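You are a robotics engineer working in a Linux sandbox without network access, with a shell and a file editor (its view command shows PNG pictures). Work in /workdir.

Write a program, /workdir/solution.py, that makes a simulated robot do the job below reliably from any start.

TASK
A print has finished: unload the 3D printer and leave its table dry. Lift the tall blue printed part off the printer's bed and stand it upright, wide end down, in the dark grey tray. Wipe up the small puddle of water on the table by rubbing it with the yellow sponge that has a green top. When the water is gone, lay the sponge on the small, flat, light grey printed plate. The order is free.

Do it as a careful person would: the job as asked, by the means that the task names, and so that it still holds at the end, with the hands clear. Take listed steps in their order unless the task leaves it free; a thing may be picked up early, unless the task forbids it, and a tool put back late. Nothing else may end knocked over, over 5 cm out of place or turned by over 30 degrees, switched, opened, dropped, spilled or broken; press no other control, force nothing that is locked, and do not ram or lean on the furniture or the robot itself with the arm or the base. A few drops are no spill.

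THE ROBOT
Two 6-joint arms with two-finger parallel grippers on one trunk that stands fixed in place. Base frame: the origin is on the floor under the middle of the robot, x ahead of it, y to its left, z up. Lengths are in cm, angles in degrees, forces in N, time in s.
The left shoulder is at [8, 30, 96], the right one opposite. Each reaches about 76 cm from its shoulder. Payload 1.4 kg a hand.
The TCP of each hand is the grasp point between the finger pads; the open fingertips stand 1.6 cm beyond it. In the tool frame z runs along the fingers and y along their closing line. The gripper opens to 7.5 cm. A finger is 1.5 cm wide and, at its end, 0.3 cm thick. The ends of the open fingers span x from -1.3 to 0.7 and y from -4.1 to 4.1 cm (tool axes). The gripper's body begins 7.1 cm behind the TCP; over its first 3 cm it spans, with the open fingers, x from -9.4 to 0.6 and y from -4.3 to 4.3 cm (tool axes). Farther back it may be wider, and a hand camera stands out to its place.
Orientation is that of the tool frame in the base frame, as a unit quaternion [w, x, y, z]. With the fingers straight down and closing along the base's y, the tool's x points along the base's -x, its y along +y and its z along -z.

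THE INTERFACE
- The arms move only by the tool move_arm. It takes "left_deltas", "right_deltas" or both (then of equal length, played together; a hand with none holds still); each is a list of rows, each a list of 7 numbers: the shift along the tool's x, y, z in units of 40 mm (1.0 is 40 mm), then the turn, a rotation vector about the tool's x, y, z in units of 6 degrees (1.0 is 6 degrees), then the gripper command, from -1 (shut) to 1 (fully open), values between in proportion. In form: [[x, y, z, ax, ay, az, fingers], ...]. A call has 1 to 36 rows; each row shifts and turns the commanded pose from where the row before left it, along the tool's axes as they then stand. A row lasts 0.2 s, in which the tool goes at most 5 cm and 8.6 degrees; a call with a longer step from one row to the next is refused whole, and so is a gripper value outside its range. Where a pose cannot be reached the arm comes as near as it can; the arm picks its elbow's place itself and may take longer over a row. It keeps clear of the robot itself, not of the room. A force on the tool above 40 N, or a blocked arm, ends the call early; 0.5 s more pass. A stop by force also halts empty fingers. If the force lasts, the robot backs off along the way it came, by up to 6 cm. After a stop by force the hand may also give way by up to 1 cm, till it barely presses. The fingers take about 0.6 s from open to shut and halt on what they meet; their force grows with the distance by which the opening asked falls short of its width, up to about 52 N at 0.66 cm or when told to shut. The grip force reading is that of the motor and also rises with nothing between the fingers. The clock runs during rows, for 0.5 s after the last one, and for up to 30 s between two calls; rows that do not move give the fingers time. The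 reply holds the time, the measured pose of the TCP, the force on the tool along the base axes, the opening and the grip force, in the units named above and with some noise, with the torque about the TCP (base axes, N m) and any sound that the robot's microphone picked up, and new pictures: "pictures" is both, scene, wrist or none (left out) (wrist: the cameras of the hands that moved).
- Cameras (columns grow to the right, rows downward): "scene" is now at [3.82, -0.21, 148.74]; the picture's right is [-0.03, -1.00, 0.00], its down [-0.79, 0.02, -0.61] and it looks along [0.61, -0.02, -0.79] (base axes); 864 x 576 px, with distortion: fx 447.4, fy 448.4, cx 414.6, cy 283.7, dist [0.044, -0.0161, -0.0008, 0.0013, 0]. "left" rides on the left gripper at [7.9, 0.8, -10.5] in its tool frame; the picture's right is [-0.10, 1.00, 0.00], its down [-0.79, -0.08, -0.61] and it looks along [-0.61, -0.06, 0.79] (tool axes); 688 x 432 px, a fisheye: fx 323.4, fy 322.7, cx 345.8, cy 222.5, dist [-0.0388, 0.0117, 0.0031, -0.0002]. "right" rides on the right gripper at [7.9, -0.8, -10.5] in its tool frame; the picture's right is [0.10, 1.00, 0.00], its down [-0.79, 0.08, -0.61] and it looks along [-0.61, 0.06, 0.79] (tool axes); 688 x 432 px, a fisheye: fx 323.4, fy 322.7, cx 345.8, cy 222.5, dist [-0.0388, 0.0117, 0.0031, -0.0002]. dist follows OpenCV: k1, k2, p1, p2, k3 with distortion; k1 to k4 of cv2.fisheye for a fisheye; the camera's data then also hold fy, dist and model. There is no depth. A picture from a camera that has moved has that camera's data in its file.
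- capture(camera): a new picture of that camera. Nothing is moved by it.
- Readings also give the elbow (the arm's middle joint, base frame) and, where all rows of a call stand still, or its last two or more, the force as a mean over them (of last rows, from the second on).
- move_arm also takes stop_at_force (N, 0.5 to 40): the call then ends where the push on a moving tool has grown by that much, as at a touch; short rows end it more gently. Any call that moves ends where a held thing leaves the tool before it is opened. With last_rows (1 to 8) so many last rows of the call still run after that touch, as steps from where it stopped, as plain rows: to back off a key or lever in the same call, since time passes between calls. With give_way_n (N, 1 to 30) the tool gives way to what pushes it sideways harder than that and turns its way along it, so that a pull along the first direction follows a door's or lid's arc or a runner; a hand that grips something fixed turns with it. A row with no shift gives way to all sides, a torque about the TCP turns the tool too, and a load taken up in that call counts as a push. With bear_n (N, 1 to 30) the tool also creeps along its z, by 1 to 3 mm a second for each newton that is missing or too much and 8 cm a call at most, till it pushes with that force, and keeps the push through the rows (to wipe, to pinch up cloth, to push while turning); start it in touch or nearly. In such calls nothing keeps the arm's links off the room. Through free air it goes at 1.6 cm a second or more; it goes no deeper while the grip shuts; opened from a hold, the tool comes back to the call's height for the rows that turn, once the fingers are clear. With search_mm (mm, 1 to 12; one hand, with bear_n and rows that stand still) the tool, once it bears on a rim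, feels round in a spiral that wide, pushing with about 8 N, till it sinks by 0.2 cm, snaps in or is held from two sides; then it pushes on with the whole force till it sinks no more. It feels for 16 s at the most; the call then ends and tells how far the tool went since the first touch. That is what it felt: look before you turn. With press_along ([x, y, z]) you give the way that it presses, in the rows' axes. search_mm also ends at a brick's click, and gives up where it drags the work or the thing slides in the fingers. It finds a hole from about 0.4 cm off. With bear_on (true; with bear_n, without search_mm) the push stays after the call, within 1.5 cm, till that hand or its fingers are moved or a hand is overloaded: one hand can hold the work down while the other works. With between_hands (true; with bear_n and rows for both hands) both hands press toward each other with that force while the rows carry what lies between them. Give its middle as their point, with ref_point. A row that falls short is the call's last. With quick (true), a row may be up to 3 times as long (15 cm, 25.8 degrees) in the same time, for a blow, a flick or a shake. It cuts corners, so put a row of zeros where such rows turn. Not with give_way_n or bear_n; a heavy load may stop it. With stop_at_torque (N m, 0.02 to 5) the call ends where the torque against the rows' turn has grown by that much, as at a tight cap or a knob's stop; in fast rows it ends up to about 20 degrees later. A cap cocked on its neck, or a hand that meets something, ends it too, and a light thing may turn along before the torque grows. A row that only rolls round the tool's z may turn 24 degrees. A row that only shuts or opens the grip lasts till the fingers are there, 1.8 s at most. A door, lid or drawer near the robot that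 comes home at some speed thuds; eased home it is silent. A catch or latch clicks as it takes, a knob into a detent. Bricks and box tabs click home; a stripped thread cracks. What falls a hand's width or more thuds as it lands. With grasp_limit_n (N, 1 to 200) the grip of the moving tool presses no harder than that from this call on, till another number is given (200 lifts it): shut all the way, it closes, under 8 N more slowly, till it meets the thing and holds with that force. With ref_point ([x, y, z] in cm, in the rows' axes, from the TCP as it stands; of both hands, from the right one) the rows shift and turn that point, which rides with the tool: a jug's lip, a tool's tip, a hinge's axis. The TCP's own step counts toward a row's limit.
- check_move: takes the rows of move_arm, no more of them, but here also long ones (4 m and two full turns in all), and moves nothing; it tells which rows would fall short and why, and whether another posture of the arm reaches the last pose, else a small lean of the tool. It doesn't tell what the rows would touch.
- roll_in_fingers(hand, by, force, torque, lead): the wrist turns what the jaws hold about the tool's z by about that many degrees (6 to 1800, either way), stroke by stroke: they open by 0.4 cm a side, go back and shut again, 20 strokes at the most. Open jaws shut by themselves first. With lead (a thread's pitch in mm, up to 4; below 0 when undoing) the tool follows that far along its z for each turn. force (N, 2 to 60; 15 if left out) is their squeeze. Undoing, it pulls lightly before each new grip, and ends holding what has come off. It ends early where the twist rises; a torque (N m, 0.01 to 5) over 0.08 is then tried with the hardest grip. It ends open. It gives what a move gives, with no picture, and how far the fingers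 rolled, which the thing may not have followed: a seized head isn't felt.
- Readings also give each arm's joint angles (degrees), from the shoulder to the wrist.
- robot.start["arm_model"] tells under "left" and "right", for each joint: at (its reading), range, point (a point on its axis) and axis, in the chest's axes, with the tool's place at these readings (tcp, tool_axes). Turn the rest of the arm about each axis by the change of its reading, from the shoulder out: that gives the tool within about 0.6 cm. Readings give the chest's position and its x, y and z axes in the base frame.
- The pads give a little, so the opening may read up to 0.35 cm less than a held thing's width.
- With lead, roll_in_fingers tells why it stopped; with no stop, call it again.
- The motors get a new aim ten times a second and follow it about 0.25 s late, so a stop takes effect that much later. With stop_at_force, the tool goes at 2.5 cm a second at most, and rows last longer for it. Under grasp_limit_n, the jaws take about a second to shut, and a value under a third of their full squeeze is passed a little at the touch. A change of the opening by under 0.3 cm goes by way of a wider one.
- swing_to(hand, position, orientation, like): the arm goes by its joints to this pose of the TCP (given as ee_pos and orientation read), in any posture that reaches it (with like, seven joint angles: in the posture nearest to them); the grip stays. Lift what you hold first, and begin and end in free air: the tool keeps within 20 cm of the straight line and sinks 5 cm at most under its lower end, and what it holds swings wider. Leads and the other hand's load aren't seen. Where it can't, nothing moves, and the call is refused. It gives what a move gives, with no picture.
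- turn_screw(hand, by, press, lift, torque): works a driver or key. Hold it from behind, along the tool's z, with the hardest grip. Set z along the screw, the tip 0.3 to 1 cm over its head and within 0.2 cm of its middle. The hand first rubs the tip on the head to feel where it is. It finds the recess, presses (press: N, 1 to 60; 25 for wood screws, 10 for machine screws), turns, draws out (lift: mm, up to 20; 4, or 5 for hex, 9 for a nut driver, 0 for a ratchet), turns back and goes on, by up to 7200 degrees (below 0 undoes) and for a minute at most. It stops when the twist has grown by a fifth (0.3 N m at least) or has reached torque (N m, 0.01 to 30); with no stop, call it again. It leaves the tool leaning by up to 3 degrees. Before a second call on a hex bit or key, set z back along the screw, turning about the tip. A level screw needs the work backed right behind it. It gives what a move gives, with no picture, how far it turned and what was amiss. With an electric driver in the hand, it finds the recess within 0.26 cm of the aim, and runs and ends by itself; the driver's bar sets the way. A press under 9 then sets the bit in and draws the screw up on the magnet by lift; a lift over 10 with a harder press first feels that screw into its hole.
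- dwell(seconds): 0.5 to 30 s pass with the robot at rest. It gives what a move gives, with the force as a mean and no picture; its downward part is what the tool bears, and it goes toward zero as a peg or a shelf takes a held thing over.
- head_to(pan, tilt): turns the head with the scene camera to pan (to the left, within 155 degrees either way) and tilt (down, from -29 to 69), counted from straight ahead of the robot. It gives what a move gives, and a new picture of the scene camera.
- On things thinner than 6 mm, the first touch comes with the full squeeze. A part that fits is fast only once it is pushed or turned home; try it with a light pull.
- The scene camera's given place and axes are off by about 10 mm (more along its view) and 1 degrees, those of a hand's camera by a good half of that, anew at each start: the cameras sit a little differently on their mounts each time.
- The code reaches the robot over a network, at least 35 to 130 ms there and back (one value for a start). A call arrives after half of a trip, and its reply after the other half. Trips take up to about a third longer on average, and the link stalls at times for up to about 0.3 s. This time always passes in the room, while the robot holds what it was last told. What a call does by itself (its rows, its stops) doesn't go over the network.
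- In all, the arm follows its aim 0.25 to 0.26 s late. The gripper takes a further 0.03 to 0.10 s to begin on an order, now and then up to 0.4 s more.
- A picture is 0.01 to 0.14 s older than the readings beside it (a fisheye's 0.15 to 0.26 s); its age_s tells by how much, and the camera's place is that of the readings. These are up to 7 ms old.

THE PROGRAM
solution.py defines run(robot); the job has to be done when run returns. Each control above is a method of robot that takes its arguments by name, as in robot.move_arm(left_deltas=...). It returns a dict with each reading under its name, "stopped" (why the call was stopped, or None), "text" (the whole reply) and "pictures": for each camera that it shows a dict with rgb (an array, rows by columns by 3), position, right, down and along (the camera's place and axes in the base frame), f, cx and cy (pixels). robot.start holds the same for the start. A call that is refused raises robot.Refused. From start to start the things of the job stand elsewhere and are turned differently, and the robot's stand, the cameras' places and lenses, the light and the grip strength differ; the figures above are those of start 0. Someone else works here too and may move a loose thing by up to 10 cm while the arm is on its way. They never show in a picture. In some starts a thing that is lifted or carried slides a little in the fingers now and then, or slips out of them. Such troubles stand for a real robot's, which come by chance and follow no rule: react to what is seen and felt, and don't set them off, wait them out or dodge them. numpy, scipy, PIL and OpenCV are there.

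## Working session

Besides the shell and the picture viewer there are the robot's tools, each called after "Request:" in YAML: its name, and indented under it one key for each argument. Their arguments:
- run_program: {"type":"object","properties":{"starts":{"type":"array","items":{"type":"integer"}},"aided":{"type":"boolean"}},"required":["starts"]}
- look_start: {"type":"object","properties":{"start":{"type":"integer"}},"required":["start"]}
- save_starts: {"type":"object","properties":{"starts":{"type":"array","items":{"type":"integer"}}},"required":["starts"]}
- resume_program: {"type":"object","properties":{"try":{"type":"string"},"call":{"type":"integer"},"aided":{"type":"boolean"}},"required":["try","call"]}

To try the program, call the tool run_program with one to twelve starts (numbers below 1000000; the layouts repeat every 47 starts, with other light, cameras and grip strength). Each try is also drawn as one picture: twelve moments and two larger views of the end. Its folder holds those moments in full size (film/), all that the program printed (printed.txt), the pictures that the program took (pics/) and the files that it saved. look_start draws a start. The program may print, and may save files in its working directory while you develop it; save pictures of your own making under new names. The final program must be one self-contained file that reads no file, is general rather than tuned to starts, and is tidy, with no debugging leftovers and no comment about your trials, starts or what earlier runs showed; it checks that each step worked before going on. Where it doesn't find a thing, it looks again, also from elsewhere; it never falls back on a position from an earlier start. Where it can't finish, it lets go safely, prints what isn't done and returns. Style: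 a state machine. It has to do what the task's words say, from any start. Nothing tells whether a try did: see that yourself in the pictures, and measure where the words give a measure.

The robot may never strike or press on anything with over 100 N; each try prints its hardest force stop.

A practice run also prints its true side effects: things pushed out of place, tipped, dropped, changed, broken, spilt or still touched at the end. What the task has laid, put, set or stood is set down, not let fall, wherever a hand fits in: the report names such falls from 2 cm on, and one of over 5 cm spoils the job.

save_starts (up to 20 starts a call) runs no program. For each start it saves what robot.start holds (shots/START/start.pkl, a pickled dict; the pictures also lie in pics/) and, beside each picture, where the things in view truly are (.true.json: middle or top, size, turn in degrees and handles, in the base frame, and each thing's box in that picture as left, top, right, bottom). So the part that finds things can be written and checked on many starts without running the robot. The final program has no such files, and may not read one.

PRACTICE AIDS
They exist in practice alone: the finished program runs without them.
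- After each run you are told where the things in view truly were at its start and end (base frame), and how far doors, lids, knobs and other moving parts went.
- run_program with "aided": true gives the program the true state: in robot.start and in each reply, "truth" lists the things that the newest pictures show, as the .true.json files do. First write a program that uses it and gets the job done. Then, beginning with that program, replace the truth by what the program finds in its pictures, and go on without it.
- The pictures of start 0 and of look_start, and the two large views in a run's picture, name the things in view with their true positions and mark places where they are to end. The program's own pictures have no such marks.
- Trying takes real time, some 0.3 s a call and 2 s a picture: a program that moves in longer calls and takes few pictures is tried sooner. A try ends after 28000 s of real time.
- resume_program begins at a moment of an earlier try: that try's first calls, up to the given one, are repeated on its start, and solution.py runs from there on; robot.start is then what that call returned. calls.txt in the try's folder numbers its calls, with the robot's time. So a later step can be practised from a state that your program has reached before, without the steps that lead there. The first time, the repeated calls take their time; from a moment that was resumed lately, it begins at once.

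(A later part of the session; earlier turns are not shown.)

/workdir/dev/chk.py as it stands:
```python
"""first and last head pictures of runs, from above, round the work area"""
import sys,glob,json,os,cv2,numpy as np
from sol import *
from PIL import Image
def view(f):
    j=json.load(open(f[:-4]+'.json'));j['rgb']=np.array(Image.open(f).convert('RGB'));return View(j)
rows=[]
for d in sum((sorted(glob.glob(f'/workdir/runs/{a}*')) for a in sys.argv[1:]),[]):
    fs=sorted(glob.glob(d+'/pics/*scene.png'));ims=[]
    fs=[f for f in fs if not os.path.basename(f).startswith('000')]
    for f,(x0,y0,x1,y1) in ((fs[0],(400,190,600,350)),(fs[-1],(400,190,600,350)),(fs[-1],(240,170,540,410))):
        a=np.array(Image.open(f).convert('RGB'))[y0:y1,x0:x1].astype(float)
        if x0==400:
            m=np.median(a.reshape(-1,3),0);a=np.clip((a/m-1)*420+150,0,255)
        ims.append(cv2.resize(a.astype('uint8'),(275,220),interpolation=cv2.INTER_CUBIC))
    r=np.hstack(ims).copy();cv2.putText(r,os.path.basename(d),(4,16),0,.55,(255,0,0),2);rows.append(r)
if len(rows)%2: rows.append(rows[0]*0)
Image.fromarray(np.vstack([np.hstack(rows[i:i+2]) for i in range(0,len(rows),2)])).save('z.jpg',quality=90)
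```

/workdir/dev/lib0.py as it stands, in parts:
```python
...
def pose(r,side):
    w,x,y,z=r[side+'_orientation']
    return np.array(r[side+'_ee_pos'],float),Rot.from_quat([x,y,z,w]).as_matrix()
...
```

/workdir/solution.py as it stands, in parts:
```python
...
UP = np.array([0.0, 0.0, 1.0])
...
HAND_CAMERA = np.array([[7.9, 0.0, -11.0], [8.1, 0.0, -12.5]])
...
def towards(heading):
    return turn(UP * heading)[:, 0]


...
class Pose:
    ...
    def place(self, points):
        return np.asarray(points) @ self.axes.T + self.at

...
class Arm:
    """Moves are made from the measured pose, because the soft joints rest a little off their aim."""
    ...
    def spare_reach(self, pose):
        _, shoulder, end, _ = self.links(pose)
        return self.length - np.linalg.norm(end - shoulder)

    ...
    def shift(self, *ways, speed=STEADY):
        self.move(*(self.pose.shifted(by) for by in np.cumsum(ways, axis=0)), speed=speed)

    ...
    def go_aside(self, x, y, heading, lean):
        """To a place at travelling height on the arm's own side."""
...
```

Request:
run_program:
  starts: [705041,329041,564003,141007,893009,235013,611017,47020,752025,423031,987042,188044]

```text
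start 705041: the program ran to its end; ended at 201 s after 119 calls; force stops 0; side effects: none; picture: runs/070_start705041/film.png
truly, at the start (base frame, cm): blue printed part middle [81.0, 28.9, 105.8], turned -90.0 degrees; finished parts tray middle [61.4, 14.6, 91.4], turned 71.0 degrees; sponge middle [40.9, -19.0, 91.6]; grey printed plate middle [39.8, 10.2, 90.7], turned -165.0 degrees; scrap tub middle [68.0, -32.0, 93.5], turned -90.0 degrees; hex key middle [65.0, 39.0, 90.2], turned -78.0 degrees; pliers middle [47.2, 64.9, 90.8], turned -90.0 degrees
truly, at the end (base frame, cm): blue printed part middle [60.6, 15.0, 97.3], turned -119.0 degrees; finished parts tray middle [61.4, 14.6, 91.4], turned 71.0 degrees; sponge middle [39.9, 9.8, 93.0]; grey printed plate middle [39.8, 10.2, 90.7], turned -165.0 degrees; pliers middle [47.2, 64.9, 90.8], turned -90.0 degrees
truly, parts that move: bed cleaner spray trigger turns from 0 (shut) to 20 (open) degrees: -0 at the start, -0 to -0 on the way, -0 at the end; print bed slides from 0 (shut) to 170 (open) mm: 170 at the start, 170 to 170 on the way, 170 at the end; head cable chain slides from 0 (shut) to 55 (open) mm: 0 at the start, 0 to 0 on the way, 0 at the end; print key slides from 0 (shut) to 3 (open) mm: -0 at the start, -0 to -0 on the way, -0 at the end; heat key slides from 0 (shut) to 3 (open) mm: -0 at the start, -0 to -0 on the way, -0 at the end; bed key slides from 0 (shut) to 3 (open) mm: -0 at the start, -0 to -0 on the way, -0 at the end; printer gantry slides from 0 (shut) to 168 (open) mm: 0 at the start, 0 to 0.1 on the way, 0.1 at the end; printer power switch turns from -14 (shut) to 14 (open) degrees: 14 at the start, 14 to 14 on the way, 14 at the end
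The job is done.

start 329041: the program ran to its end; ended at 199 s after 122 calls; force stops 0; side effects: none; picture: runs/070_start329041/film.png
truly, at the start (base frame, cm): blue printed part middle [81.0, 28.9, 105.8], turned -90.0 degrees; finished parts tray middle [61.4, 14.6, 91.4], turned 71.0 degrees; sponge middle [41.1, -19.0, 91.6]; grey printed plate middle [39.8, 10.2, 90.7], turned -165.0 degrees; scrap tub middle [68.0, -32.0, 93.5], turned -90.0 degrees; hex key middle [65.0, 39.0, 90.2], turned -78.0 degrees; pliers middle [47.2, 64.9, 90.8], turned -90.0 degrees
truly, at the end (base frame, cm): blue printed part middle [61.8, 15.4, 97.3], turned -116.0 degrees; finished parts tray middle [61.4, 14.6, 91.4], turned 71.0 degrees; sponge middle [39.7, 10.1, 93.0]; grey printed plate middle [39.8, 10.2, 90.7], turned -165.0 degrees; pliers middle [47.2, 64.9, 90.8], turned -90.0 degrees
truly, parts that move: bed cleaner spray trigger turns from 0 (shut) to 20 (open) degrees: -0 at the start, -0 to -0 on the way, -0 at the end; print bed slides from 0 (shut) to 170 (open) mm: 170 at the start, 170 to 170 on the way, 170 at the end; head cable chain slides from 0 (shut) to 55 (open) mm: 0 at the start, 0 to 0 on the way, 0 at the end; print key slides from 0 (shut) to 3 (open) mm: -0 at the start, -0 to -0 on the way, -0 at the end; heat key slides from 0 (shut) to 3 (open) mm: -0 at the start, -0 to -0 on the way, -0 at the end; bed key slides from 0 (shut) to 3 (open) mm: -0 at the start, -0 to -0 on the way, -0 at the end; printer power switch turns from -14 (shut) to 14 (open) degrees: 14 at the start, 14 to 14 on the way, 14 at the end; printer gantry slides from 0 (shut) to 168 (open) mm: 0 at the start, 0 to 0.1 on the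 way, 0.1 at the end
The job is done.

start 564003: the program ran to its end; ended at 230 s after 146 calls; force stops 0; side effects: none; picture: runs/070_start564003/film.png
truly, at the start (base frame, cm): blue printed part middle [81.0, 23.9, 105.8], turned -90.0 degrees; finished parts tray middle [65.2, 1.6, 91.4], turned 103.0 degrees; sponge middle [56.8, -45.2, 91.6]; grey printed plate middle [51.0, -5.2, 90.7], turned -86.0 degrees; hex key middle [65.0, 34.0, 90.2], turned -78.0 degrees; pliers middle [47.2, 59.9, 90.8], turned -90.0 degrees; scrap tub middle [68.0, -37.0, 93.5], turned -90.0 degrees; printed test cube middle [68.5, 51.0, 91.0], turned 21.0 degrees
truly, at the end (base frame, cm): blue printed part middle [65.8, -0.4, 97.3], turned -145.0 degrees; finished parts tray middle [65.2, 1.6, 91.4], turned 103.0 degrees; sponge middle [51.1, -5.0, 93.0]; grey printed plate middle [51.0, -5.2, 90.7], turned -87.0 degrees; pliers middle [47.2, 59.9, 90.8], turned -90.0 degrees
truly, parts that move: print bed slides from 0 (shut) to 170 (open) mm: 170 at the start, 170 to 170 on the way, 170 at the end; head cable chain slides from 0 (shut) to 55 (open) mm: 0 at the start, 0 to 0 on the way, 0 at the end; print key slides from 0 (shut) to 3 (open) mm: -0 at the start, -0 to -0 on the way, -0 at the end; printer gantry slides from 0 (shut) to 168 (open) mm: 0 at the start, 0 to 0.1 on the way, 0.1 at the end; heat key slides from 0 (shut) to 3 (open) mm: -0 at the start, -0 to -0 on the way, -0 at the end; bed key slides from 0 (shut) to 3 (open) mm: -0 at the start, -0 to -0 on the way, -0 at the end; bed cable chain slides from 0 (shut) to 85 (open) mm: 85 at the start, 85 to 85 on the way, 85 at the end; printer power switch turns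 from -14 (shut) to 14 (open) degrees: 14 at the start, 14 to 14 on the way, 14 at the end
SET_PART failed: the part did not get over the tray
The job is done.

start 141007: the program ran to its end; ended at 179 s after 115 calls; force stops 0; side effects: none; picture: runs/070_start141007/film.png
truly, at the start (base frame, cm): blue printed part middle [76.0, 23.9, 105.8], turned -90.0 degrees; finished parts tray middle [58.4, 7.3, 91.4], turned 76.0 degrees; sponge middle [48.6, -37.0, 91.6]; grey printed plate middle [35.8, -19.0, 90.7], turned 37.0 degrees; hex key middle [60.0, 34.0, 90.2], turned -78.0 degrees; pliers middle [42.2, 59.9, 90.8], turned -90.0 degrees; printed test cube middle [63.5, 51.0, 91.0], turned 21.0 degrees; scrap tub middle [63.0, -37.0, 93.5], turned -90.0 degrees; bed cleaner spray trigger middle [60.5, -66.7, 108.0], turned to -0.0 degrees (shut 0.0, open 20.0); bed cleaner spray middle [62.0, -64.0, 101.2], turned 60.0 degrees; printed gear middle [60.0, 60.0, 90.8], turned -90.0 degrees
truly, at the end (base frame, cm): blue printed part middle [58.8, 7.0, 97.3], turned -118.0 degrees; finished parts tray middle [58.4, 7.3, 91.4], turned 76.0 degrees; sponge middle [36.6, -18.4, 93.0]; grey printed plate middle [35.9, -18.9, 90.7], turned 37.0 degrees; pliers middle [42.2, 59.9, 90.8], turned -90.0 degrees; bed cleaner spray trigger middle [60.5, -66.7, 108.0], turned to -0.0 degrees (shut 0.0, open 20.0); bed cleaner spray middle [62.0, -64.0, 101.2], turned 60.0 degrees; printed gear middle [60.0, 60.0, 90.8], turned -90.0 degrees
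truly, parts that move: bed cleaner spray trigger turns from 0 (shut) to 20 (open) degrees: -0 at the start, -0 to -0 on the way, -0 at the end; print bed slides from 0 (shut) to 170 (open) mm: 170 at the start, 170 to 170 on the way, 170 at the end; head cable chain slides from 0 (shut) to 55 (open) mm: 0 at the start, 0 to 0 on the way, 0 at the end; print key slides from 0 (shut) to 3 (open) mm: -0 at the start, -0 to -0 on the way, -0 at the end; printer gantry slides from 0 (shut) to 168 (open) mm: 0 at the start, 0 to 0.1 on the way, 0.1 at the end; heat key slides from 0 (shut) to 3 (open) mm: -0 at the start, -0 to -0 on the way, -0 at the end; bed key slides from 0 (shut) to 3 (open) mm: -0 at the start, -0 to -0 on the way, -0 at the end; printer power switch turns from -14 (shut) to 14 (open) degrees: 14 at the start, 14 to 14 on the way, 14 at the end
The job is done.

start 893009: the program ran to its end; ended at 192 s after 115 calls; force stops 0; side effects: none; picture: runs/070_start893009/film.png
truly, at the start (base frame, cm): blue printed part middle [81.0, 23.9, 105.8], turned -90.0 degrees; finished parts tray middle [66.3, -2.9, 91.4], turned 88.0 degrees; sponge middle [57.0, -31.5, 91.6]; grey printed plate middle [41.9, -5.2, 90.7], turned 26.0 degrees; hex key middle [65.0, 34.0, 90.2], turned -78.0 degrees; pliers middle [47.2, 59.9, 90.8], turned -90.0 degrees; scrap tub middle [68.0, -37.0, 93.5], turned -90.0 degrees; printed test cube middle [68.5, 51.0, 91.0], turned 21.0 degrees
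truly, at the end (base frame, cm): blue printed part middle [65.7, -2.8, 97.3], turned -114.0 degrees; finished parts tray middle [66.3, -2.9, 91.4], turned 88.0 degrees; sponge middle [41.9, -4.3, 93.0]; grey printed plate middle [42.1, -5.1, 90.7], turned 26.0 degrees; pliers middle [47.2, 59.9, 90.8], turned -90.0 degrees
truly, parts that move: print bed slides from 0 (shut) to 170 (open) mm: 170 at the start, 170 to 170 on the way, 170 at the end; head cable chain slides from 0 (shut) to 55 (open) mm: 0 at the start, 0 to 0 on the way, 0 at the end; print key slides from 0 (shut) to 3 (open) mm: -0 at the start, -0 to -0 on the way, -0 at the end; heat key slides from 0 (shut) to 3 (open) mm: -0 at the start, -0 to -0 on the way, -0 at the end; printer gantry slides from 0 (shut) to 168 (open) mm: 0 at the start, 0 to 0.1 on the way, 0.1 at the end; bed key slides from 0 (shut) to 3 (open) mm: -0 at the start, -0 to -0 on the way, -0 at the end; bed cable chain slides from 0 (shut) to 85 (open) mm: 85 at the start, 85 to 85 on the way, 85 at the end; printer power switch turns from -14 (shut) to 14 (open) degrees: 14 at the start, 14 to 14 on the way, 14 at the end
The job is done.

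start 235013: the program ran to its end; ended at 166 s after 109 calls; force stops 0; side effects: none; picture: runs/070_start235013/film.png
truly, at the start (base frame, cm): blue printed part middle [76.0, 23.9, 105.8], turned -90.0 degrees; finished parts tray middle [60.4, 7.4, 91.4], turned 97.0 degrees; sponge middle [50.4, -39.8, 91.6]; grey printed plate middle [40.7, -9.6, 90.7], turned -43.0 degrees; hex key middle [60.0, 34.0, 90.2], turned -78.0 degrees; pliers middle [42.2, 59.9, 90.8], turned -90.0 degrees; printed test cube middle [63.5, 51.0, 91.0], turned 21.0 degrees; scrap tub middle [63.0, -37.0, 93.5], turned -90.0 degrees; bed cleaner spray trigger middle [60.5, -66.7, 108.0], turned to -0.0 degrees (shut 0.0, open 20.0); bed cleaner spray middle [62.0, -64.0, 101.2], turned 60.0 degrees; printed gear middle [60.0, 60.0, 90.8], turned -90.0 degrees
truly, at the end (base frame, cm): blue printed part middle [61.1, 7.4, 97.3], turned -107.0 degrees; finished parts tray middle [60.4, 7.4, 91.4], turned 97.0 degrees; sponge middle [41.1, -9.3, 93.0]; grey printed plate middle [40.7, -9.6, 90.7], turned -43.0 degrees; pliers middle [42.2, 59.9, 90.8], turned -90.0 degrees; printed gear middle [60.0, 60.0, 90.8], turned -90.0 degrees; bed cleaner spray trigger middle [60.5, -66.7, 108.0], turned to -0.0 degrees (shut 0.0, open 20.0); bed cleaner spray middle [62.0, -64.0, 101.2], turned 60.0 degrees; printed test cube middle [63.5, 51.0, 91.0], turned 21.0 degrees
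truly, parts that move: bed cleaner spray trigger turns from 0 (shut) to 20 (open) degrees: -0 at the start, -0 to -0 on the way, -0 at the end; print bed slides from 0 (shut) to 170 (open) mm: 170 at the start, 170 to 170 on the way, 170 at the end; head cable chain slides from 0 (shut) to 55 (open) mm: 0 at the start, 0 to 0 on the way, 0 at the end; print key slides from 0 (shut) to 3 (open) mm: -0 at the start, -0 to -0 on the way, -0 at the end; heat key slides from 0 (shut) to 3 (open) mm: -0 at the start, -0 to -0 on the way, -0 at the end; printer gantry slides from 0 (shut) to 168 (open) mm: 0 at the start, 0 to 0.1 on the way, 0.1 at the end; bed key slides from 0 (shut) to 3 (open) mm: -0 at the start, -0 to -0 on the way, -0 at the end; bed cable chain slides from 0 (shut) to 85 (open) mm: 85 at the start, 85 to 85 on the way, 85 at the end
The job is done.

start 611017: the program ran to its end; ended at 225 s after 137 calls; force stops 0; side effects: none; picture: runs/070_start611017/film.png
truly, at the start (base frame, cm): blue printed part middle [81.0, 28.9, 105.8], turned -90.0 degrees; finished parts tray middle [64.4, 4.8, 91.4], turned 99.0 degrees; sponge middle [46.2, -35.6, 91.6]; grey printed plate middle [39.2, 5.0, 90.7], turned 8.0 degrees; hex key middle [65.0, 39.0, 90.2], turned -78.0 degrees; scrap tub middle [68.0, -32.0, 93.5], turned -90.0 degrees; pliers middle [47.2, 64.9, 90.8], turned -90.0 degrees
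truly, at the end (base frame, cm): blue printed part middle [64.1, 4.5, 97.3], turned -96.0 degrees; finished parts tray middle [64.4, 4.8, 91.4], turned 99.0 degrees; sponge middle [39.2, 5.6, 93.0]; grey printed plate middle [39.3, 5.1, 90.7], turned 8.0 degrees; pliers middle [47.2, 64.9, 90.8], turned -90.0 degrees
truly, parts that move: bed cleaner spray trigger turns from 0 (shut) to 20 (open) degrees: -0 at the start, -0 to -0 on the way, -0 at the end; print bed slides from 0 (shut) to 170 (open) mm: 170 at the start, 170 to 170 on the way, 170 at the end; print key slides from 0 (shut) to 3 (open) mm: -0 at the start, -0 to -0 on the way, -0 at the end; heat key slides from 0 (shut) to 3 (open) mm: -0 at the start, -0 to -0 on the way, -0 at the end; bed key slides from 0 (shut) to 3 (open) mm: -0 at the start, -0 to -0 on the way, -0 at the end; head cable chain slides from 0 (shut) to 55 (open) mm: 0 at the start, 0 to 0 on the way, 0 at the end; printer power switch turns from -14 (shut) to 14 (open) degrees: 14 at the start, 14 to 14 on the way, 14 at the end; stop key slides from 0 (shut) to 3 (open) mm: -0 at the start, -0 to -0 on the way, -0 at the end
The job is done.

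start 47020: the program ran to its end; ended at 198 s after 118 calls; force stops 0; side effects: none; picture: runs/070_start47020/film.png
truly, at the start (base frame, cm): blue printed part middle [81.0, 28.9, 105.8], turned -90.0 degrees; finished parts tray middle [62.0, 14.1, 91.4], turned 166.0 degrees; sponge middle [56.2, -34.3, 91.6]; grey printed plate middle [42.5, -0.9, 90.7], turned 24.0 degrees; hex key middle [65.0, 39.0, 90.2], turned -78.0 degrees; scrap tub middle [68.0, -32.0, 93.5], turned -90.0 degrees; pliers middle [47.2, 64.9, 90.8], turned -90.0 degrees
truly, at the end (base frame, cm): blue printed part middle [61.8, 15.3, 97.3], turned -125.0 degrees; finished parts tray middle [60.2, 15.4, 91.4], turned 167.0 degrees; sponge middle [42.4, -0.4, 93.0]; grey printed plate middle [42.7, -0.8, 90.7], turned 24.0 degrees; pliers middle [47.2, 64.9, 90.8], turned -90.0 degrees
truly, parts that move: bed cleaner spray trigger turns from 0 (shut) to 20 (open) degrees: -0 at the start, -0 to -0 on the way, -0 at the end; print bed slides from 0 (shut) to 170 (open) mm: 170 at the start, 170 to 170 on the way, 170 at the end; head cable chain slides from 0 (shut) to 55 (open) mm: 0 at the start, 0 to 0 on the way, 0 at the end; print key slides from 0 (shut) to 3 (open) mm: -0 at the start, -0 to -0 on the way, -0 at the end; heat key slides from 0 (shut) to 3 (open) mm: -0 at the start, -0 to -0 on the way, -0 at the end; bed key slides from 0 (shut) to 3 (open) mm: -0 at the start, -0 to -0 on the way, -0 at the end; printer power switch turns from -14 (shut) to 14 (open) degrees: 14 at the start, 14 to 14 on the way, 14 at the end; stop key slides from 0 (shut) to 3 (open) mm: -0 at the start, -0 to -0 on the way, -0 at the end
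The job is done.

start 752025: the program ran to its end; ended at 175 s after 109 calls; force stops 0; side effects: none; picture: runs/070_start752025/film.png
truly, at the start (base frame, cm): blue printed part middle [76.0, 33.9, 105.8], turned -90.0 degrees; finished parts tray middle [57.0, 11.9, 91.4], turned -87.0 degrees; sponge middle [40.0, -31.8, 91.6]; grey printed plate middle [36.7, 5.4, 90.7], turned -178.0 degrees; hex key middle [60.0, 44.0, 90.2], turned -78.0 degrees; bed cleaner spray trigger middle [60.5, -56.7, 108.0], turned to -0.0 degrees (shut 0.0, open 20.0); bed cleaner spray middle [62.0, -54.0, 101.2], turned 60.0 degrees; pliers middle [42.2, 69.9, 90.8], turned -90.0 degrees; scrap tub middle [63.0, -27.0, 93.5], turned -90.0 degrees; heat key middle [70.4, 9.3, 103.0], slid to -0.0 (shut 0.0, open 0.3)
truly, at the end (base frame, cm): blue printed part middle [57.4, 12.3, 97.3], turned -123.0 degrees; finished parts tray middle [57.0, 11.9, 91.4], turned -87.0 degrees; sponge middle [36.4, 5.3, 93.0]; grey printed plate middle [36.7, 5.4, 90.7], turned -178.0 degrees; pliers middle [42.2, 69.9, 90.8], turned -90.0 degrees; bed cleaner spray trigger middle [60.5, -56.7, 108.0], turned to -0.0 degrees (shut 0.0, open 20.0); bed cleaner spray middle [62.0, -54.0, 101.2], turned 60.0 degrees; hex key middle [60.0, 44.0, 90.2], turned -78.0 degrees; printed gear middle [60.0, 70.0, 90.8], turned -90.0 degrees; printed test cube middle [63.5, 61.0, 91.0], turned 21.0 degrees
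truly, parts that move: bed cleaner spray trigger turns from 0 (shut) to 20 (open) degrees: -0 at the start, -0 to -0 on the way, -0 at the end; heat key slides from 0 (shut) to 3 (open) mm: -0 at the start, -0 to -0 on the way, -0 at the end; bed key slides from 0 (shut) to 3 (open) mm: -0 at the start, -0 to -0 on the way, -0 at the end; print key slides from 0 (shut) to 3 (open) mm: -0 at the start, -0 to -0 on the way, -0 at the end; printer power switch turns from -14 (shut) to 14 (open) degrees: 14 at the start, 14 to 14 on the way, 14 at the end; print bed slides from 0 (shut) to 170 (open) mm: 170 at the start, 170 to 170 on the way, 170 at the end; head cable chain slides from 0 (shut) to 55 (open) mm: 0 at the start, 0 to 0 on the way, 0 at the end; stop key slides from 0 (shut) to 3 (open) mm: -0 at the start, -0 to -0 on the way, -0 at the end
The job is done.

start 423031: the program ran to its end; ended at 173 s after 110 calls; force stops 0; side effects: none; picture: runs/070_start423031/film.png
truly, at the start (base frame, cm): blue printed part middle [76.0, 23.9, 105.8], turned -90.0 degrees; finished parts tray middle [61.1, 1.3, 91.4], turned 83.0 degrees; sponge middle [40.0, -43.9, 91.6]; grey printed plate middle [43.7, -2.7, 90.7], turned -78.0 degrees; hex key middle [60.0, 34.0, 90.2], turned -78.0 degrees; pliers middle [42.2, 59.9, 90.8], turned -90.0 degrees; printed test cube middle [63.5, 51.0, 91.0], turned 21.0 degrees; scrap tub middle [63.0, -37.0, 93.5], turned -90.0 degrees; bed cleaner spray trigger middle [60.5, -66.7, 108.0], turned to -0.0 degrees (shut 0.0, open 20.0); bed cleaner spray middle [62.0, -64.0, 101.2], turned 60.0 degrees; printed gear middle [60.0, 60.0, 90.8], turned -90.0 degrees
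truly, at the end (base frame, cm): blue printed part middle [61.0, 1.3, 97.3], turned -122.0 degrees; finished parts tray middle [61.1, 1.3, 91.4], turned 83.0 degrees; sponge middle [44.2, -2.8, 93.0]; grey printed plate middle [43.7, -2.7, 90.7], turned -78.0 degrees; pliers middle [42.2, 59.9, 90.8], turned -90.0 degrees; printed gear middle [60.0, 60.0, 90.8], turned -90.0 degrees; bed cleaner spray trigger middle [60.5, -66.7, 108.0], turned to -0.0 degrees (shut 0.0, open 20.0); bed cleaner spray middle [62.0, -64.0, 101.2], turned 60.0 degrees; printed test cube middle [63.5, 51.0, 91.0], turned 21.0 degrees
truly, parts that move: bed cleaner spray trigger turns from 0 (shut) to 20 (open) degrees: -0 at the start, -0 to -0 on the way, -0 at the end; print bed slides from 0 (shut) to 170 (open) mm: 170 at the start, 170 to 170 on the way, 170 at the end; head cable chain slides from 0 (shut) to 55 (open) mm: 0 at the start, 0 to 0 on the way, 0 at the end; print key slides from 0 (shut) to 3 (open) mm: -0 at the start, -0 to -0 on the way, -0 at the end; heat key slides from 0 (shut) to 3 (open) mm: -0 at the start, -0 to -0 on the way, -0 at the end; bed key slides from 0 (shut) to 3 (open) mm: -0 at the start, -0 to -0 on the way, -0 at the end; printer power switch turns from -14 (shut) to 14 (open) degrees: 14 at the start, 14 to 14 on the way, 14 at the end; printer gantry slides from 0 (shut) to 168 (open) mm: 0 at the start, 0 to 0.1 on the way, 0.1 at the end
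The job is done.

start 987042: the program ran to its end; ended at 197 s after 121 calls; force stops 0; side effects: none; picture: runs/070_start987042/film.png
truly, at the start (base frame, cm): blue printed part middle [81.0, 28.9, 105.8], turned -90.0 degrees; finished parts tray middle [62.7, 3.3, 91.4], turned -94.0 degrees; sponge middle [47.1, -34.4, 91.6]; grey printed plate middle [46.4, 5.6, 90.7], turned -116.0 degrees; hex key middle [65.0, 39.0, 90.2], turned -78.0 degrees; scrap tub middle [68.0, -32.0, 93.5], turned -90.0 degrees; pliers middle [47.2, 64.9, 90.8], turned -90.0 degrees
truly, at the end (base frame, cm): blue printed part middle [62.2, 2.9, 97.3], turned -112.0 degrees; finished parts tray middle [62.7, 3.3, 91.4], turned -94.0 degrees; sponge middle [46.2, 5.8, 93.0]; grey printed plate middle [46.4, 5.7, 90.7], turned -115.0 degrees; pliers middle [47.2, 64.9, 90.8], turned -90.0 degrees; bed cleaner spray trigger middle [65.5, -61.7, 108.0], turned to -0.0 degrees (shut 0.0, open 20.0)
truly, parts that move: bed cleaner spray trigger turns from 0 (shut) to 20 (open) degrees: -0 at the start, -0 to -0 on the way, -0 at the end; print bed slides from 0 (shut) to 170 (open) mm: 170 at the start, 170 to 170 on the way, 170 at the end; head cable chain slides from 0 (shut) to 55 (open) mm: 0 at the start, 0 to 0 on the way, 0 at the end; print key slides from 0 (shut) to 3 (open) mm: -0 at the start, -0 to -0 on the way, -0 at the end; heat key slides from 0 (shut) to 3 (open) mm: -0 at the start, -0 to -0 on the way, -0 at the end; bed key slides from 0 (shut) to 3 (open) mm: -0 at the start, -0 to -0 on the way, -0 at the end; printer power switch turns from -14 (shut) to 14 (open) degrees: 14 at the start, 14 to 14 on the way, 14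 at the end; stop key slides from 0 (shut) to 3 (open) mm: -0 at the start, -0 to -0 on the way, -0 at the end
The job is done.

start 188044: the program ran to its end; ended at 187 s after 112 calls; force stops 0; side effects: none; picture: runs/070_start188044/film.png
truly, at the start (base frame, cm): blue printed part middle [76.0, 33.9, 105.8], turned -90.0 degrees; finished parts tray middle [60.8, 8.9, 91.4], turned 87.0 degrees; sponge middle [35.8, -24.5, 91.6]; grey printed plate middle [39.8, 15.9, 90.7], turned -23.0 degrees; hex key middle [60.0, 44.0, 90.2], turned -78.0 degrees; bed cleaner spray trigger middle [60.5, -56.7, 108.0], turned to -0.0 degrees (shut 0.0, open 20.0); bed cleaner spray middle [62.0, -54.0, 101.2], turned 60.0 degrees; pliers middle [42.2, 69.9, 90.8], turned -90.0 degrees
truly, at the end (base frame, cm): blue printed part middle [61.1, 8.7, 97.3], turned -113.0 degrees; finished parts tray middle [60.8, 8.9, 91.4], turned 87.0 degrees; sponge middle [39.5, 16.3, 93.0]; grey printed plate middle [39.9, 16.0, 90.7], turned -23.0 degrees; pliers middle [42.2, 69.9, 90.8], turned -90.0 degrees; bed cleaner spray trigger middle [60.5, -56.7, 108.0], turned to -0.0 degrees (shut 0.0, open 20.0); bed cleaner spray middle [62.0, -54.0, 101.2], turned 60.0 degrees; printed gear middle [60.0, 70.0, 90.8], turned -90.0 degrees; hex key middle [60.0, 44.0, 90.2], turned -78.0 degrees; printed test cube middle [63.5, 61.0, 91.0], turned 21.0 degrees
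truly, parts that move: bed cleaner spray trigger turns from 0 (shut) to 20 (open) degrees: -0 at the start, -0 to -0 on the way, -0 at the end; heat key slides from 0 (shut) to 3 (open) mm: -0 at the start, -0 to -0 on the way, -0 at the end; print key slides from 0 (shut) to 3 (open) mm: -0 at the start, -0 to -0 on the way, -0 at the end; bed key slides from 0 (shut) to 3 (open) mm: -0 at the start, -0 to -0 on the way, -0 at the end; printer power switch turns from -14 (shut) to 14 (open) degrees: 14 at the start, 14 to 14 on the way, 14 at the end; print bed slides from 0 (shut) to 170 (open) mm: 170 at the start, 170 to 170 on the way, 170 at the end; head cable chain slides from 0 (shut) to 55 (open) mm: 0 at the start, 0 to 0 on the way, 0 at the end; stop key slides from 0 (shut) to 3 (open) mm: -0 at the start, -0 to -0 on the way, -0 at the end
The job is done.
```

```bash
cd /workdir/dev; python3 sp3.py 070; python3 chk.py 070_; sed -n '/def set_part/,/def tip_sponge/p' ../solution.py; sed -n '/^def plan_set_down/,/^def plan_sponge_grip/p' ../solution.py; sed -n '/def withdraw/,/def touch_down/p' ../solution.py; ls ../runs/070_start47020/film; ls ../runs/070_start47020/pics | grep png | tr '\n' ' '; sed -n 28,62p ../runs/070_start47020/calls.txt | tr '\n' ';'
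```

```text
    def set_part(self):
        """Carries the part low till it hangs over the tray as that lies now, and lowers it till it stands."""
        arm = self.left
        for _ in range(5):
            self.feel_and_see(arm, PART)
            self.see_tray()
            goal = plan_set_down(arm, self.held, self.things)
            above = goal.shifted(HOVER * UP)
            if np.linalg.norm(above.at - arm.pose.at) < 3.5:
                break
            if arm.pose.at[2] > above.at[2] + 3:
                arm.shift(UP * (above.at[2] + 1 - arm.pose.at[2]))
            arm.reach(above, tolerance=1.0)
        else:
            raise StepFailed("the part did not get over the tray")
        if arm.touch_down(goal) > 1.6 and self.visits[State.SET_PART] == 1:     # the tray may have been moved
            arm.shift(HOVER * UP)
            raise StepFailed("the part came to rest above the tray's floor")
        self.obstacle = Pose.upright(at_height((arm.pose @ self.held).at, TABLE_Z + TRAY_FLOOR))
        arm.let_go()
        self.leave(arm)
        return State.SURVEY

    def see_tray(self):
        """Finds the tray relative to the foot of the part in the hand."""
        for angles in HEAD_ANGLES:
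            view = self.head.look(angles)
            part = (self.left.pose @ self.held).shifted(-self.left.height_error * UP)
            foot = find_foot(view, part)
            if foot:
                self.head.learn(FOOT, view, foot, part)
            self.head.hide_arms(view)
            view.hide(view.silhouette(PART.pieces, part), 3)
            tray = find_flat(view, TRAY, self.things[TRAY])
            if tray:
                self.things[TRAY] = tray
                return
            self.left.shift(8 * towards(self.left.heading + 135))
        raise StepFailed("the tray is not in sight")

    def tip_sponge(self):
def plan_set_down(arm, held, things):
    """A pose that stands the part in the tray while the low hand camera clears the rim and the table.

    The hand comes from the left of the head's line of sight, so that the head sees the part's foot.
    """
    tray = things[TRAY]
    ahead = towards(arm.heading_to(tray.at))
    edges = np.vstack([pose.place(shape.edges()) for shape, pose in things.items() if shape is not PART])

    def setting(along, across, twist, tip):
        spot = tray.place([along, across, TRAY_FLOOR + PART.size[0] / 2 * np.sin(np.radians(tip))])
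        heading = arm.heading_to(spot) + twist
        return spot - CREEP * towards(heading), heading, lean_of(held.axes[:, 2]) - tip

    def merit(choice):
        along, across, twist, tip = choice
        camera = hand_pose(held, *setting(*choice)).shifted(CREEP / 2 * ahead).place(HAND_CAMERA)
        gap = min(cdist(camera, edges).min(), camera[:, 2].min() - TABLE_Z - TRAY_FLOOR) - HAND_CAMERA_RADIUS
        leeway = arm.leeway(placing(arm, held, *setting(*choice)).shifted(HOVER * UP))
        nearer = (tray.axes[:, 0] @ ahead) * along <= 0
        return (min(gap, 1.8) + min(gap, 0.7) + 2 * min(leeway, 1.5) - 0.04 * tip - 0.003 * abs(twist + 10)
                - 0.02 * max(twist, 0) - (0.07 if nearer else 0.3) * abs(along) - 1.2 * abs(across))

    choices = product((0, -1.5, 1.5, -3, 3), (0, -1, 1), range(-30, 11, 10), range(0, 16, 3))
    return placing(arm, held, *setting(*choose(choices, merit)))


def plan_sponge_grip(arm, sponge, goals):
    def withdraw(self):
        """Takes the open fingers off a thing: straight up if they point down, else back, lifting a low camera."""
        ahead = towards(self.heading)
        if self.pose.axes[2, 2] < -0.6:
            self.shift(5 * UP)
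        else:
            rise = 3 * UP if self.pose.at[2] < BED_Z + 7 else 0 * UP
            self.shift(rise - 3 * ahead, rise - 8 * ahead)
            self.go_aside(34, 33, 0, 40)

    def touch_down(self, goal):
00_0s.png
01_17s.png
02_34s.png
03_51s.png
04_64s.png
05_76s.png
06_95s.png
07_116s.png
08_130s.png
09_155s.png
10_177s.png
11_198s.png
000_left.png 000_right.png 000_scene.png 002_left.png 004_left.png 007_right.png 009_right.png 013_scene.png 017_left.png 022_left.png 026_left.png 030_left.png 035_left.png 039_left.png 045_left.png 046_scene.png 049_left.png 051_scene.png 073_scene.png 075_right.png 078_right.png 089_right.png 092_right.png 094_scene.png 120_right.png 121_scene.png 123_right.png 139_right.png 141_right.png 144_scene.png 28 48.5 s move_arm;29 50.8 s move_arm;30 52.6 s move_arm;31 53.5 s move_arm;32 56.4 s move_arm;33 58.2 s move_arm;34 61.9 s move_arm;35 62.7 s move_arm;36 64.2 s head_to;37 66.4 s move_arm;38 69.1 s move_arm;39 69.9 s move_arm;40 71.3 s head_to;41 73.1 s move_arm;42 74.2 s move_arm;43 75.6 s move_arm;44 76.5 s move_arm;45 77.3 s move_arm;46 78.2 s move_arm;47 79.0 s move_arm;48 79.8 s move_arm;49 80.7 s move_arm;50 81.5 s move_arm;51 82.4 s move_arm;52 83.2 s move_arm;53 84.8 s move_arm;54 86.5 s move_arm;55 88.7 s move_arm;56 91.3 s move_arm;57 93.8 s move_arm;58 95.0 s head_to;59 100.0 s move_arm;60 100.8 s move_arm;61 103.7 s move_arm;62 104.5 s move_arm;
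```

View /workdir/dev/sp_070.jpg

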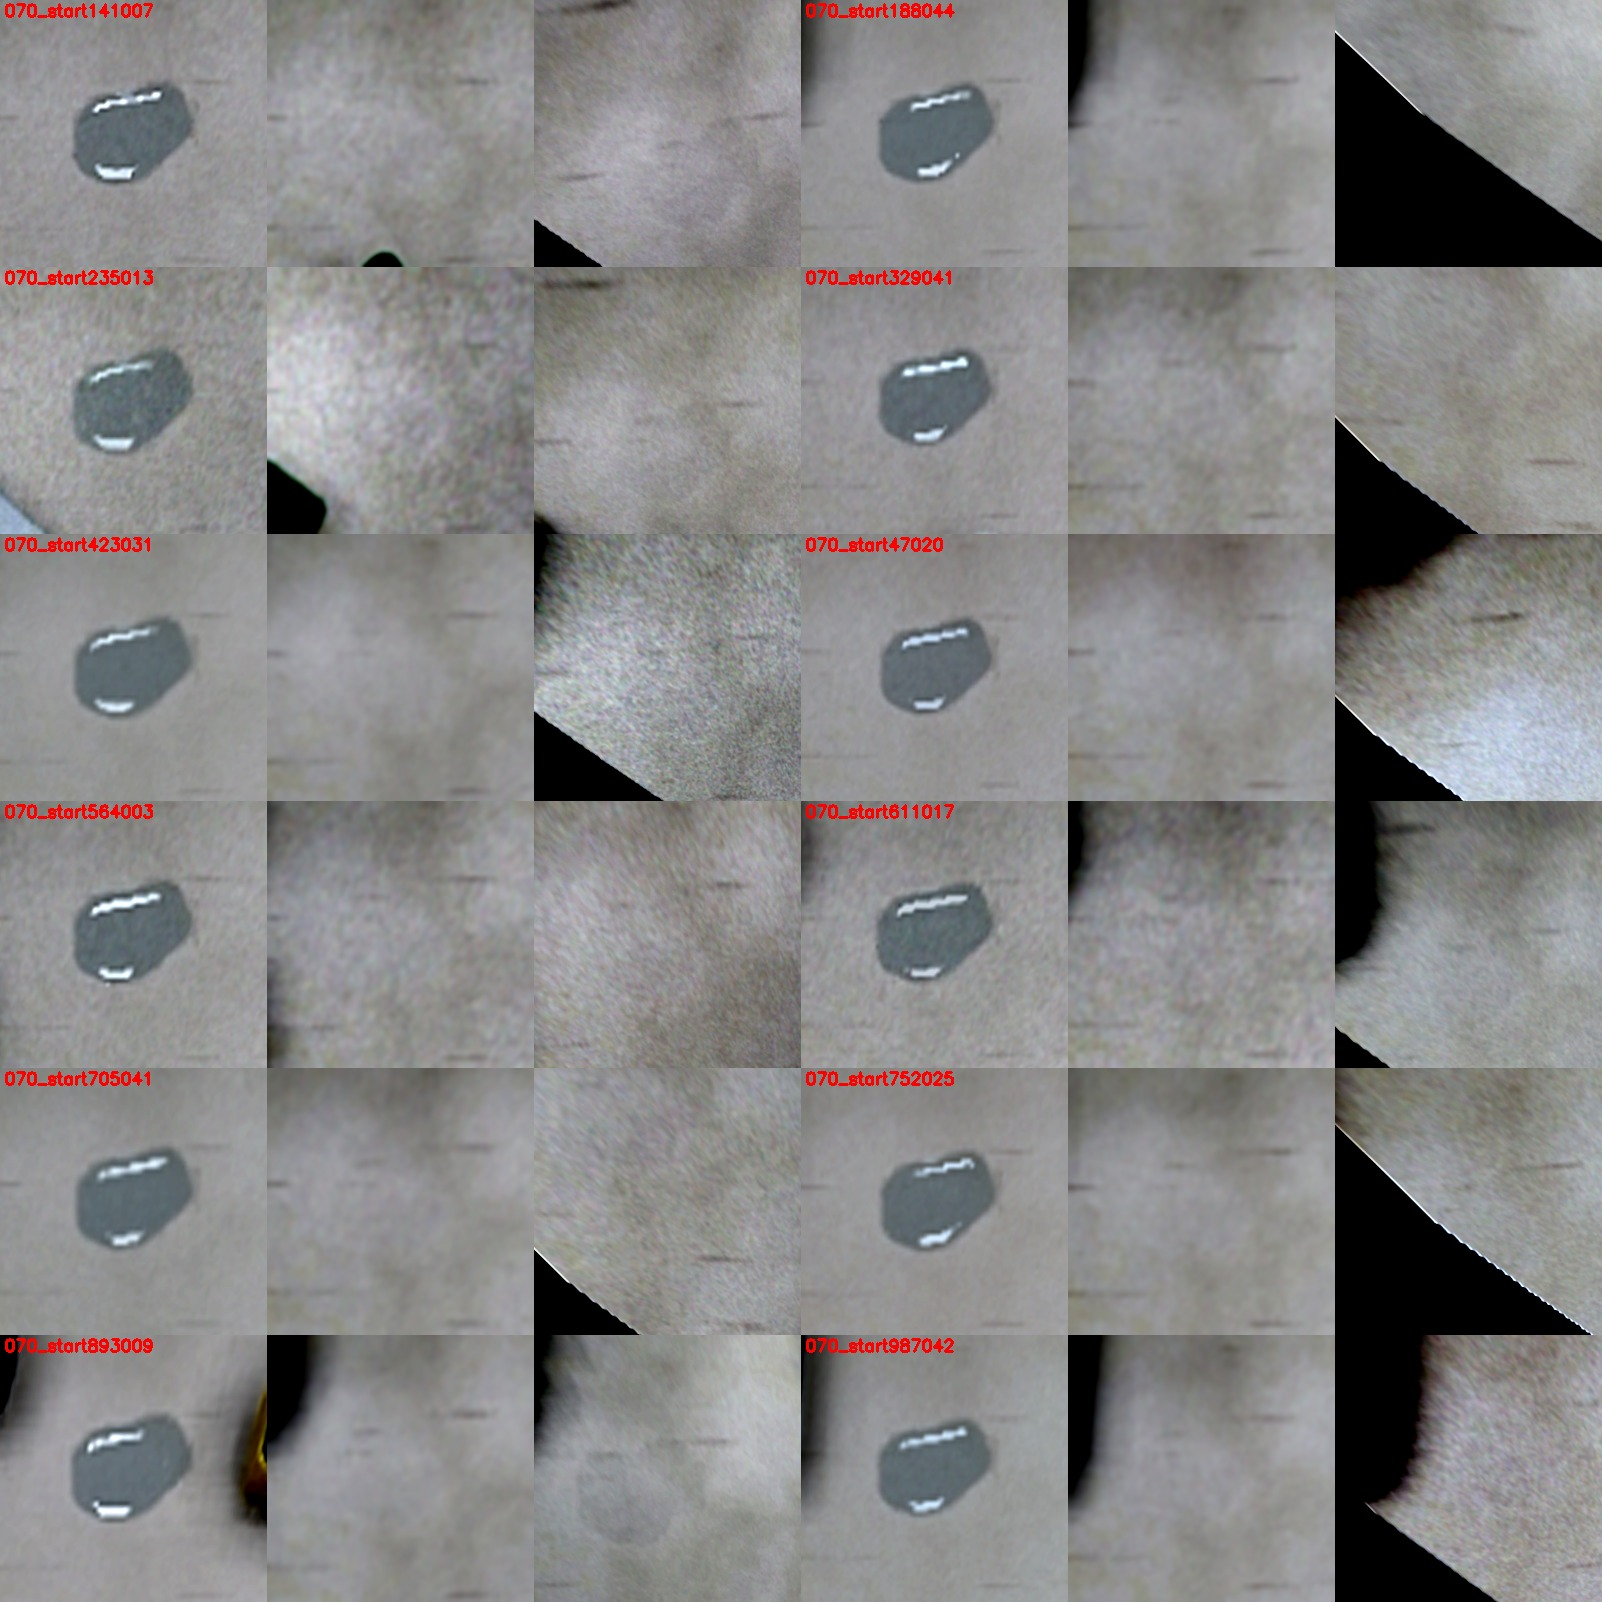

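View /workdir/dev/z.jpg

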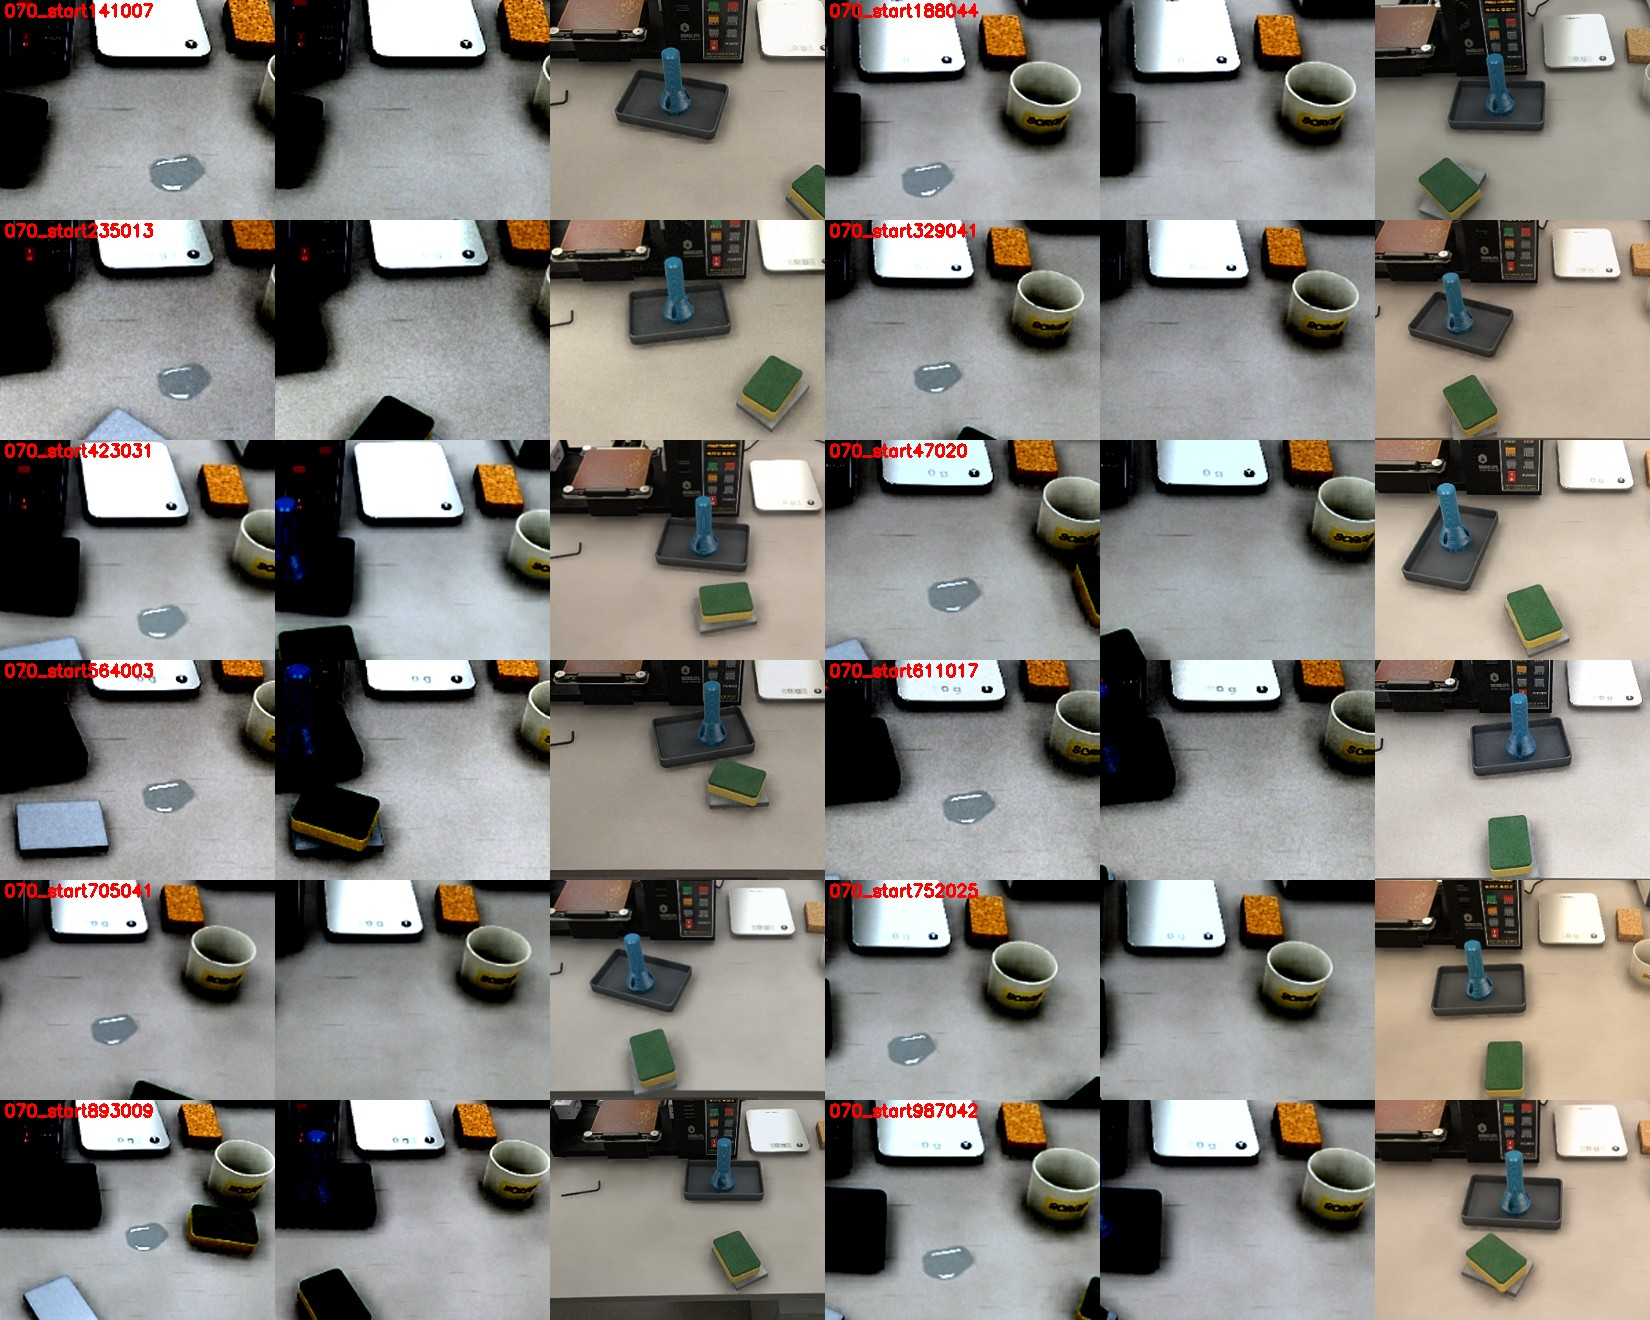

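View /workdir/runs/070_start47020/film.png

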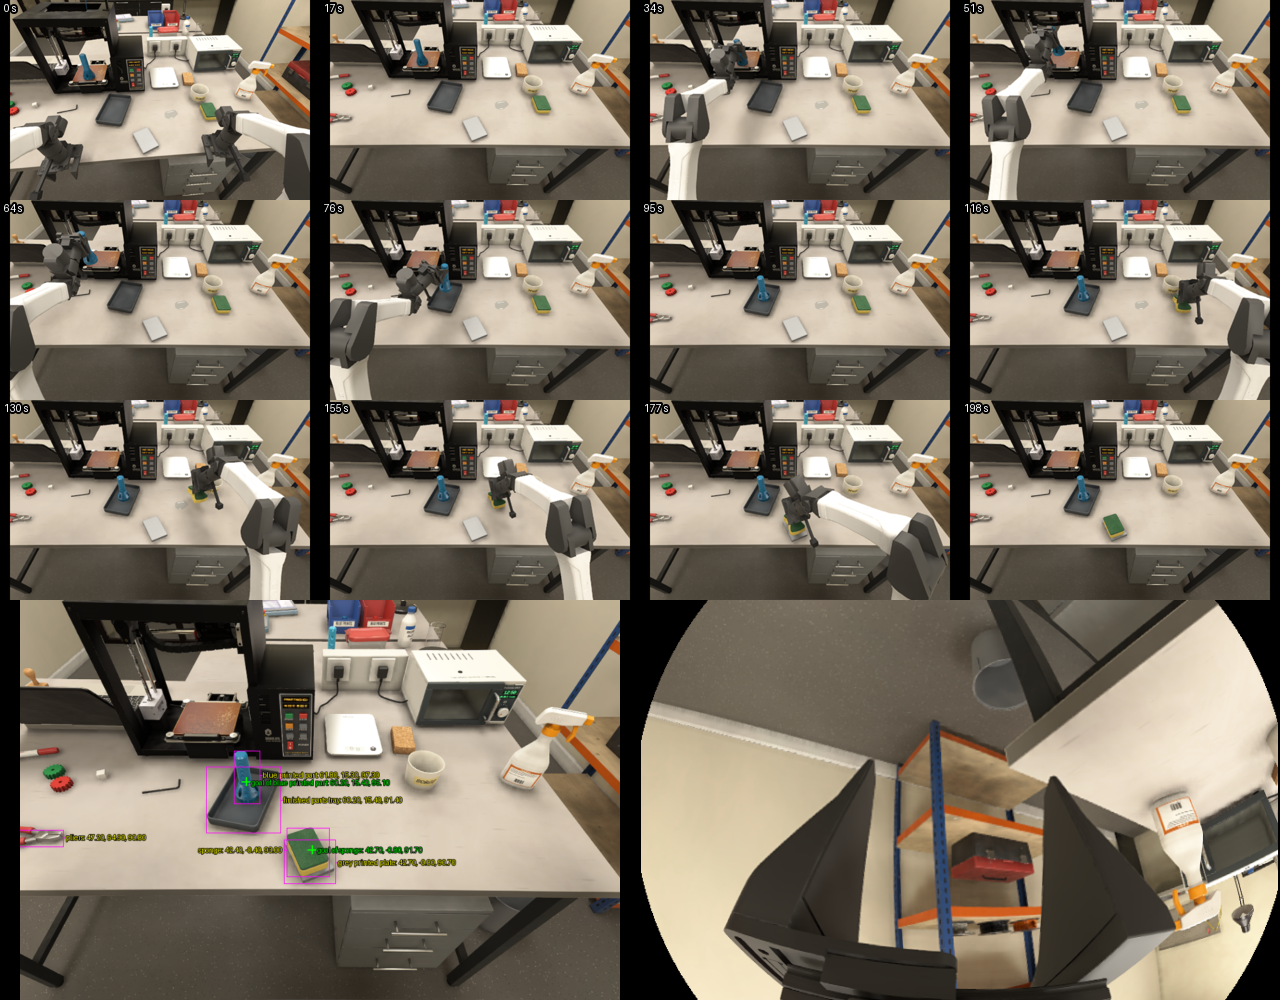

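```bash
cd /workdir && cp dev/final_v7.py solution.py && cat >> solution.py <<'E'


def run(robot):
    arm = Arm(robot, "left")
    print(arm.pose.at, arm.heading, arm.width, "camera", arm.pose.place(HAND_CAMERA).round(1).tolist(), "spare", arm.spare_reach(arm.pose))

    def tell(label):
        reply = robot.capture(camera="scene")
        print(label, arm.pose.at, [(t["name"][:8], t["centre"]) for t in reply["truth"] if "tray" in t["name"] or "blue" in t["name"]])
    tell("released")
    ahead = towards(arm.heading)
    arm.shift(3 * UP, 3 * UP - 11 * ahead)
    arm.go_aside(34, 33, 0, 40)
    tell("up first, then back")
E
```

```text
(no output)
```

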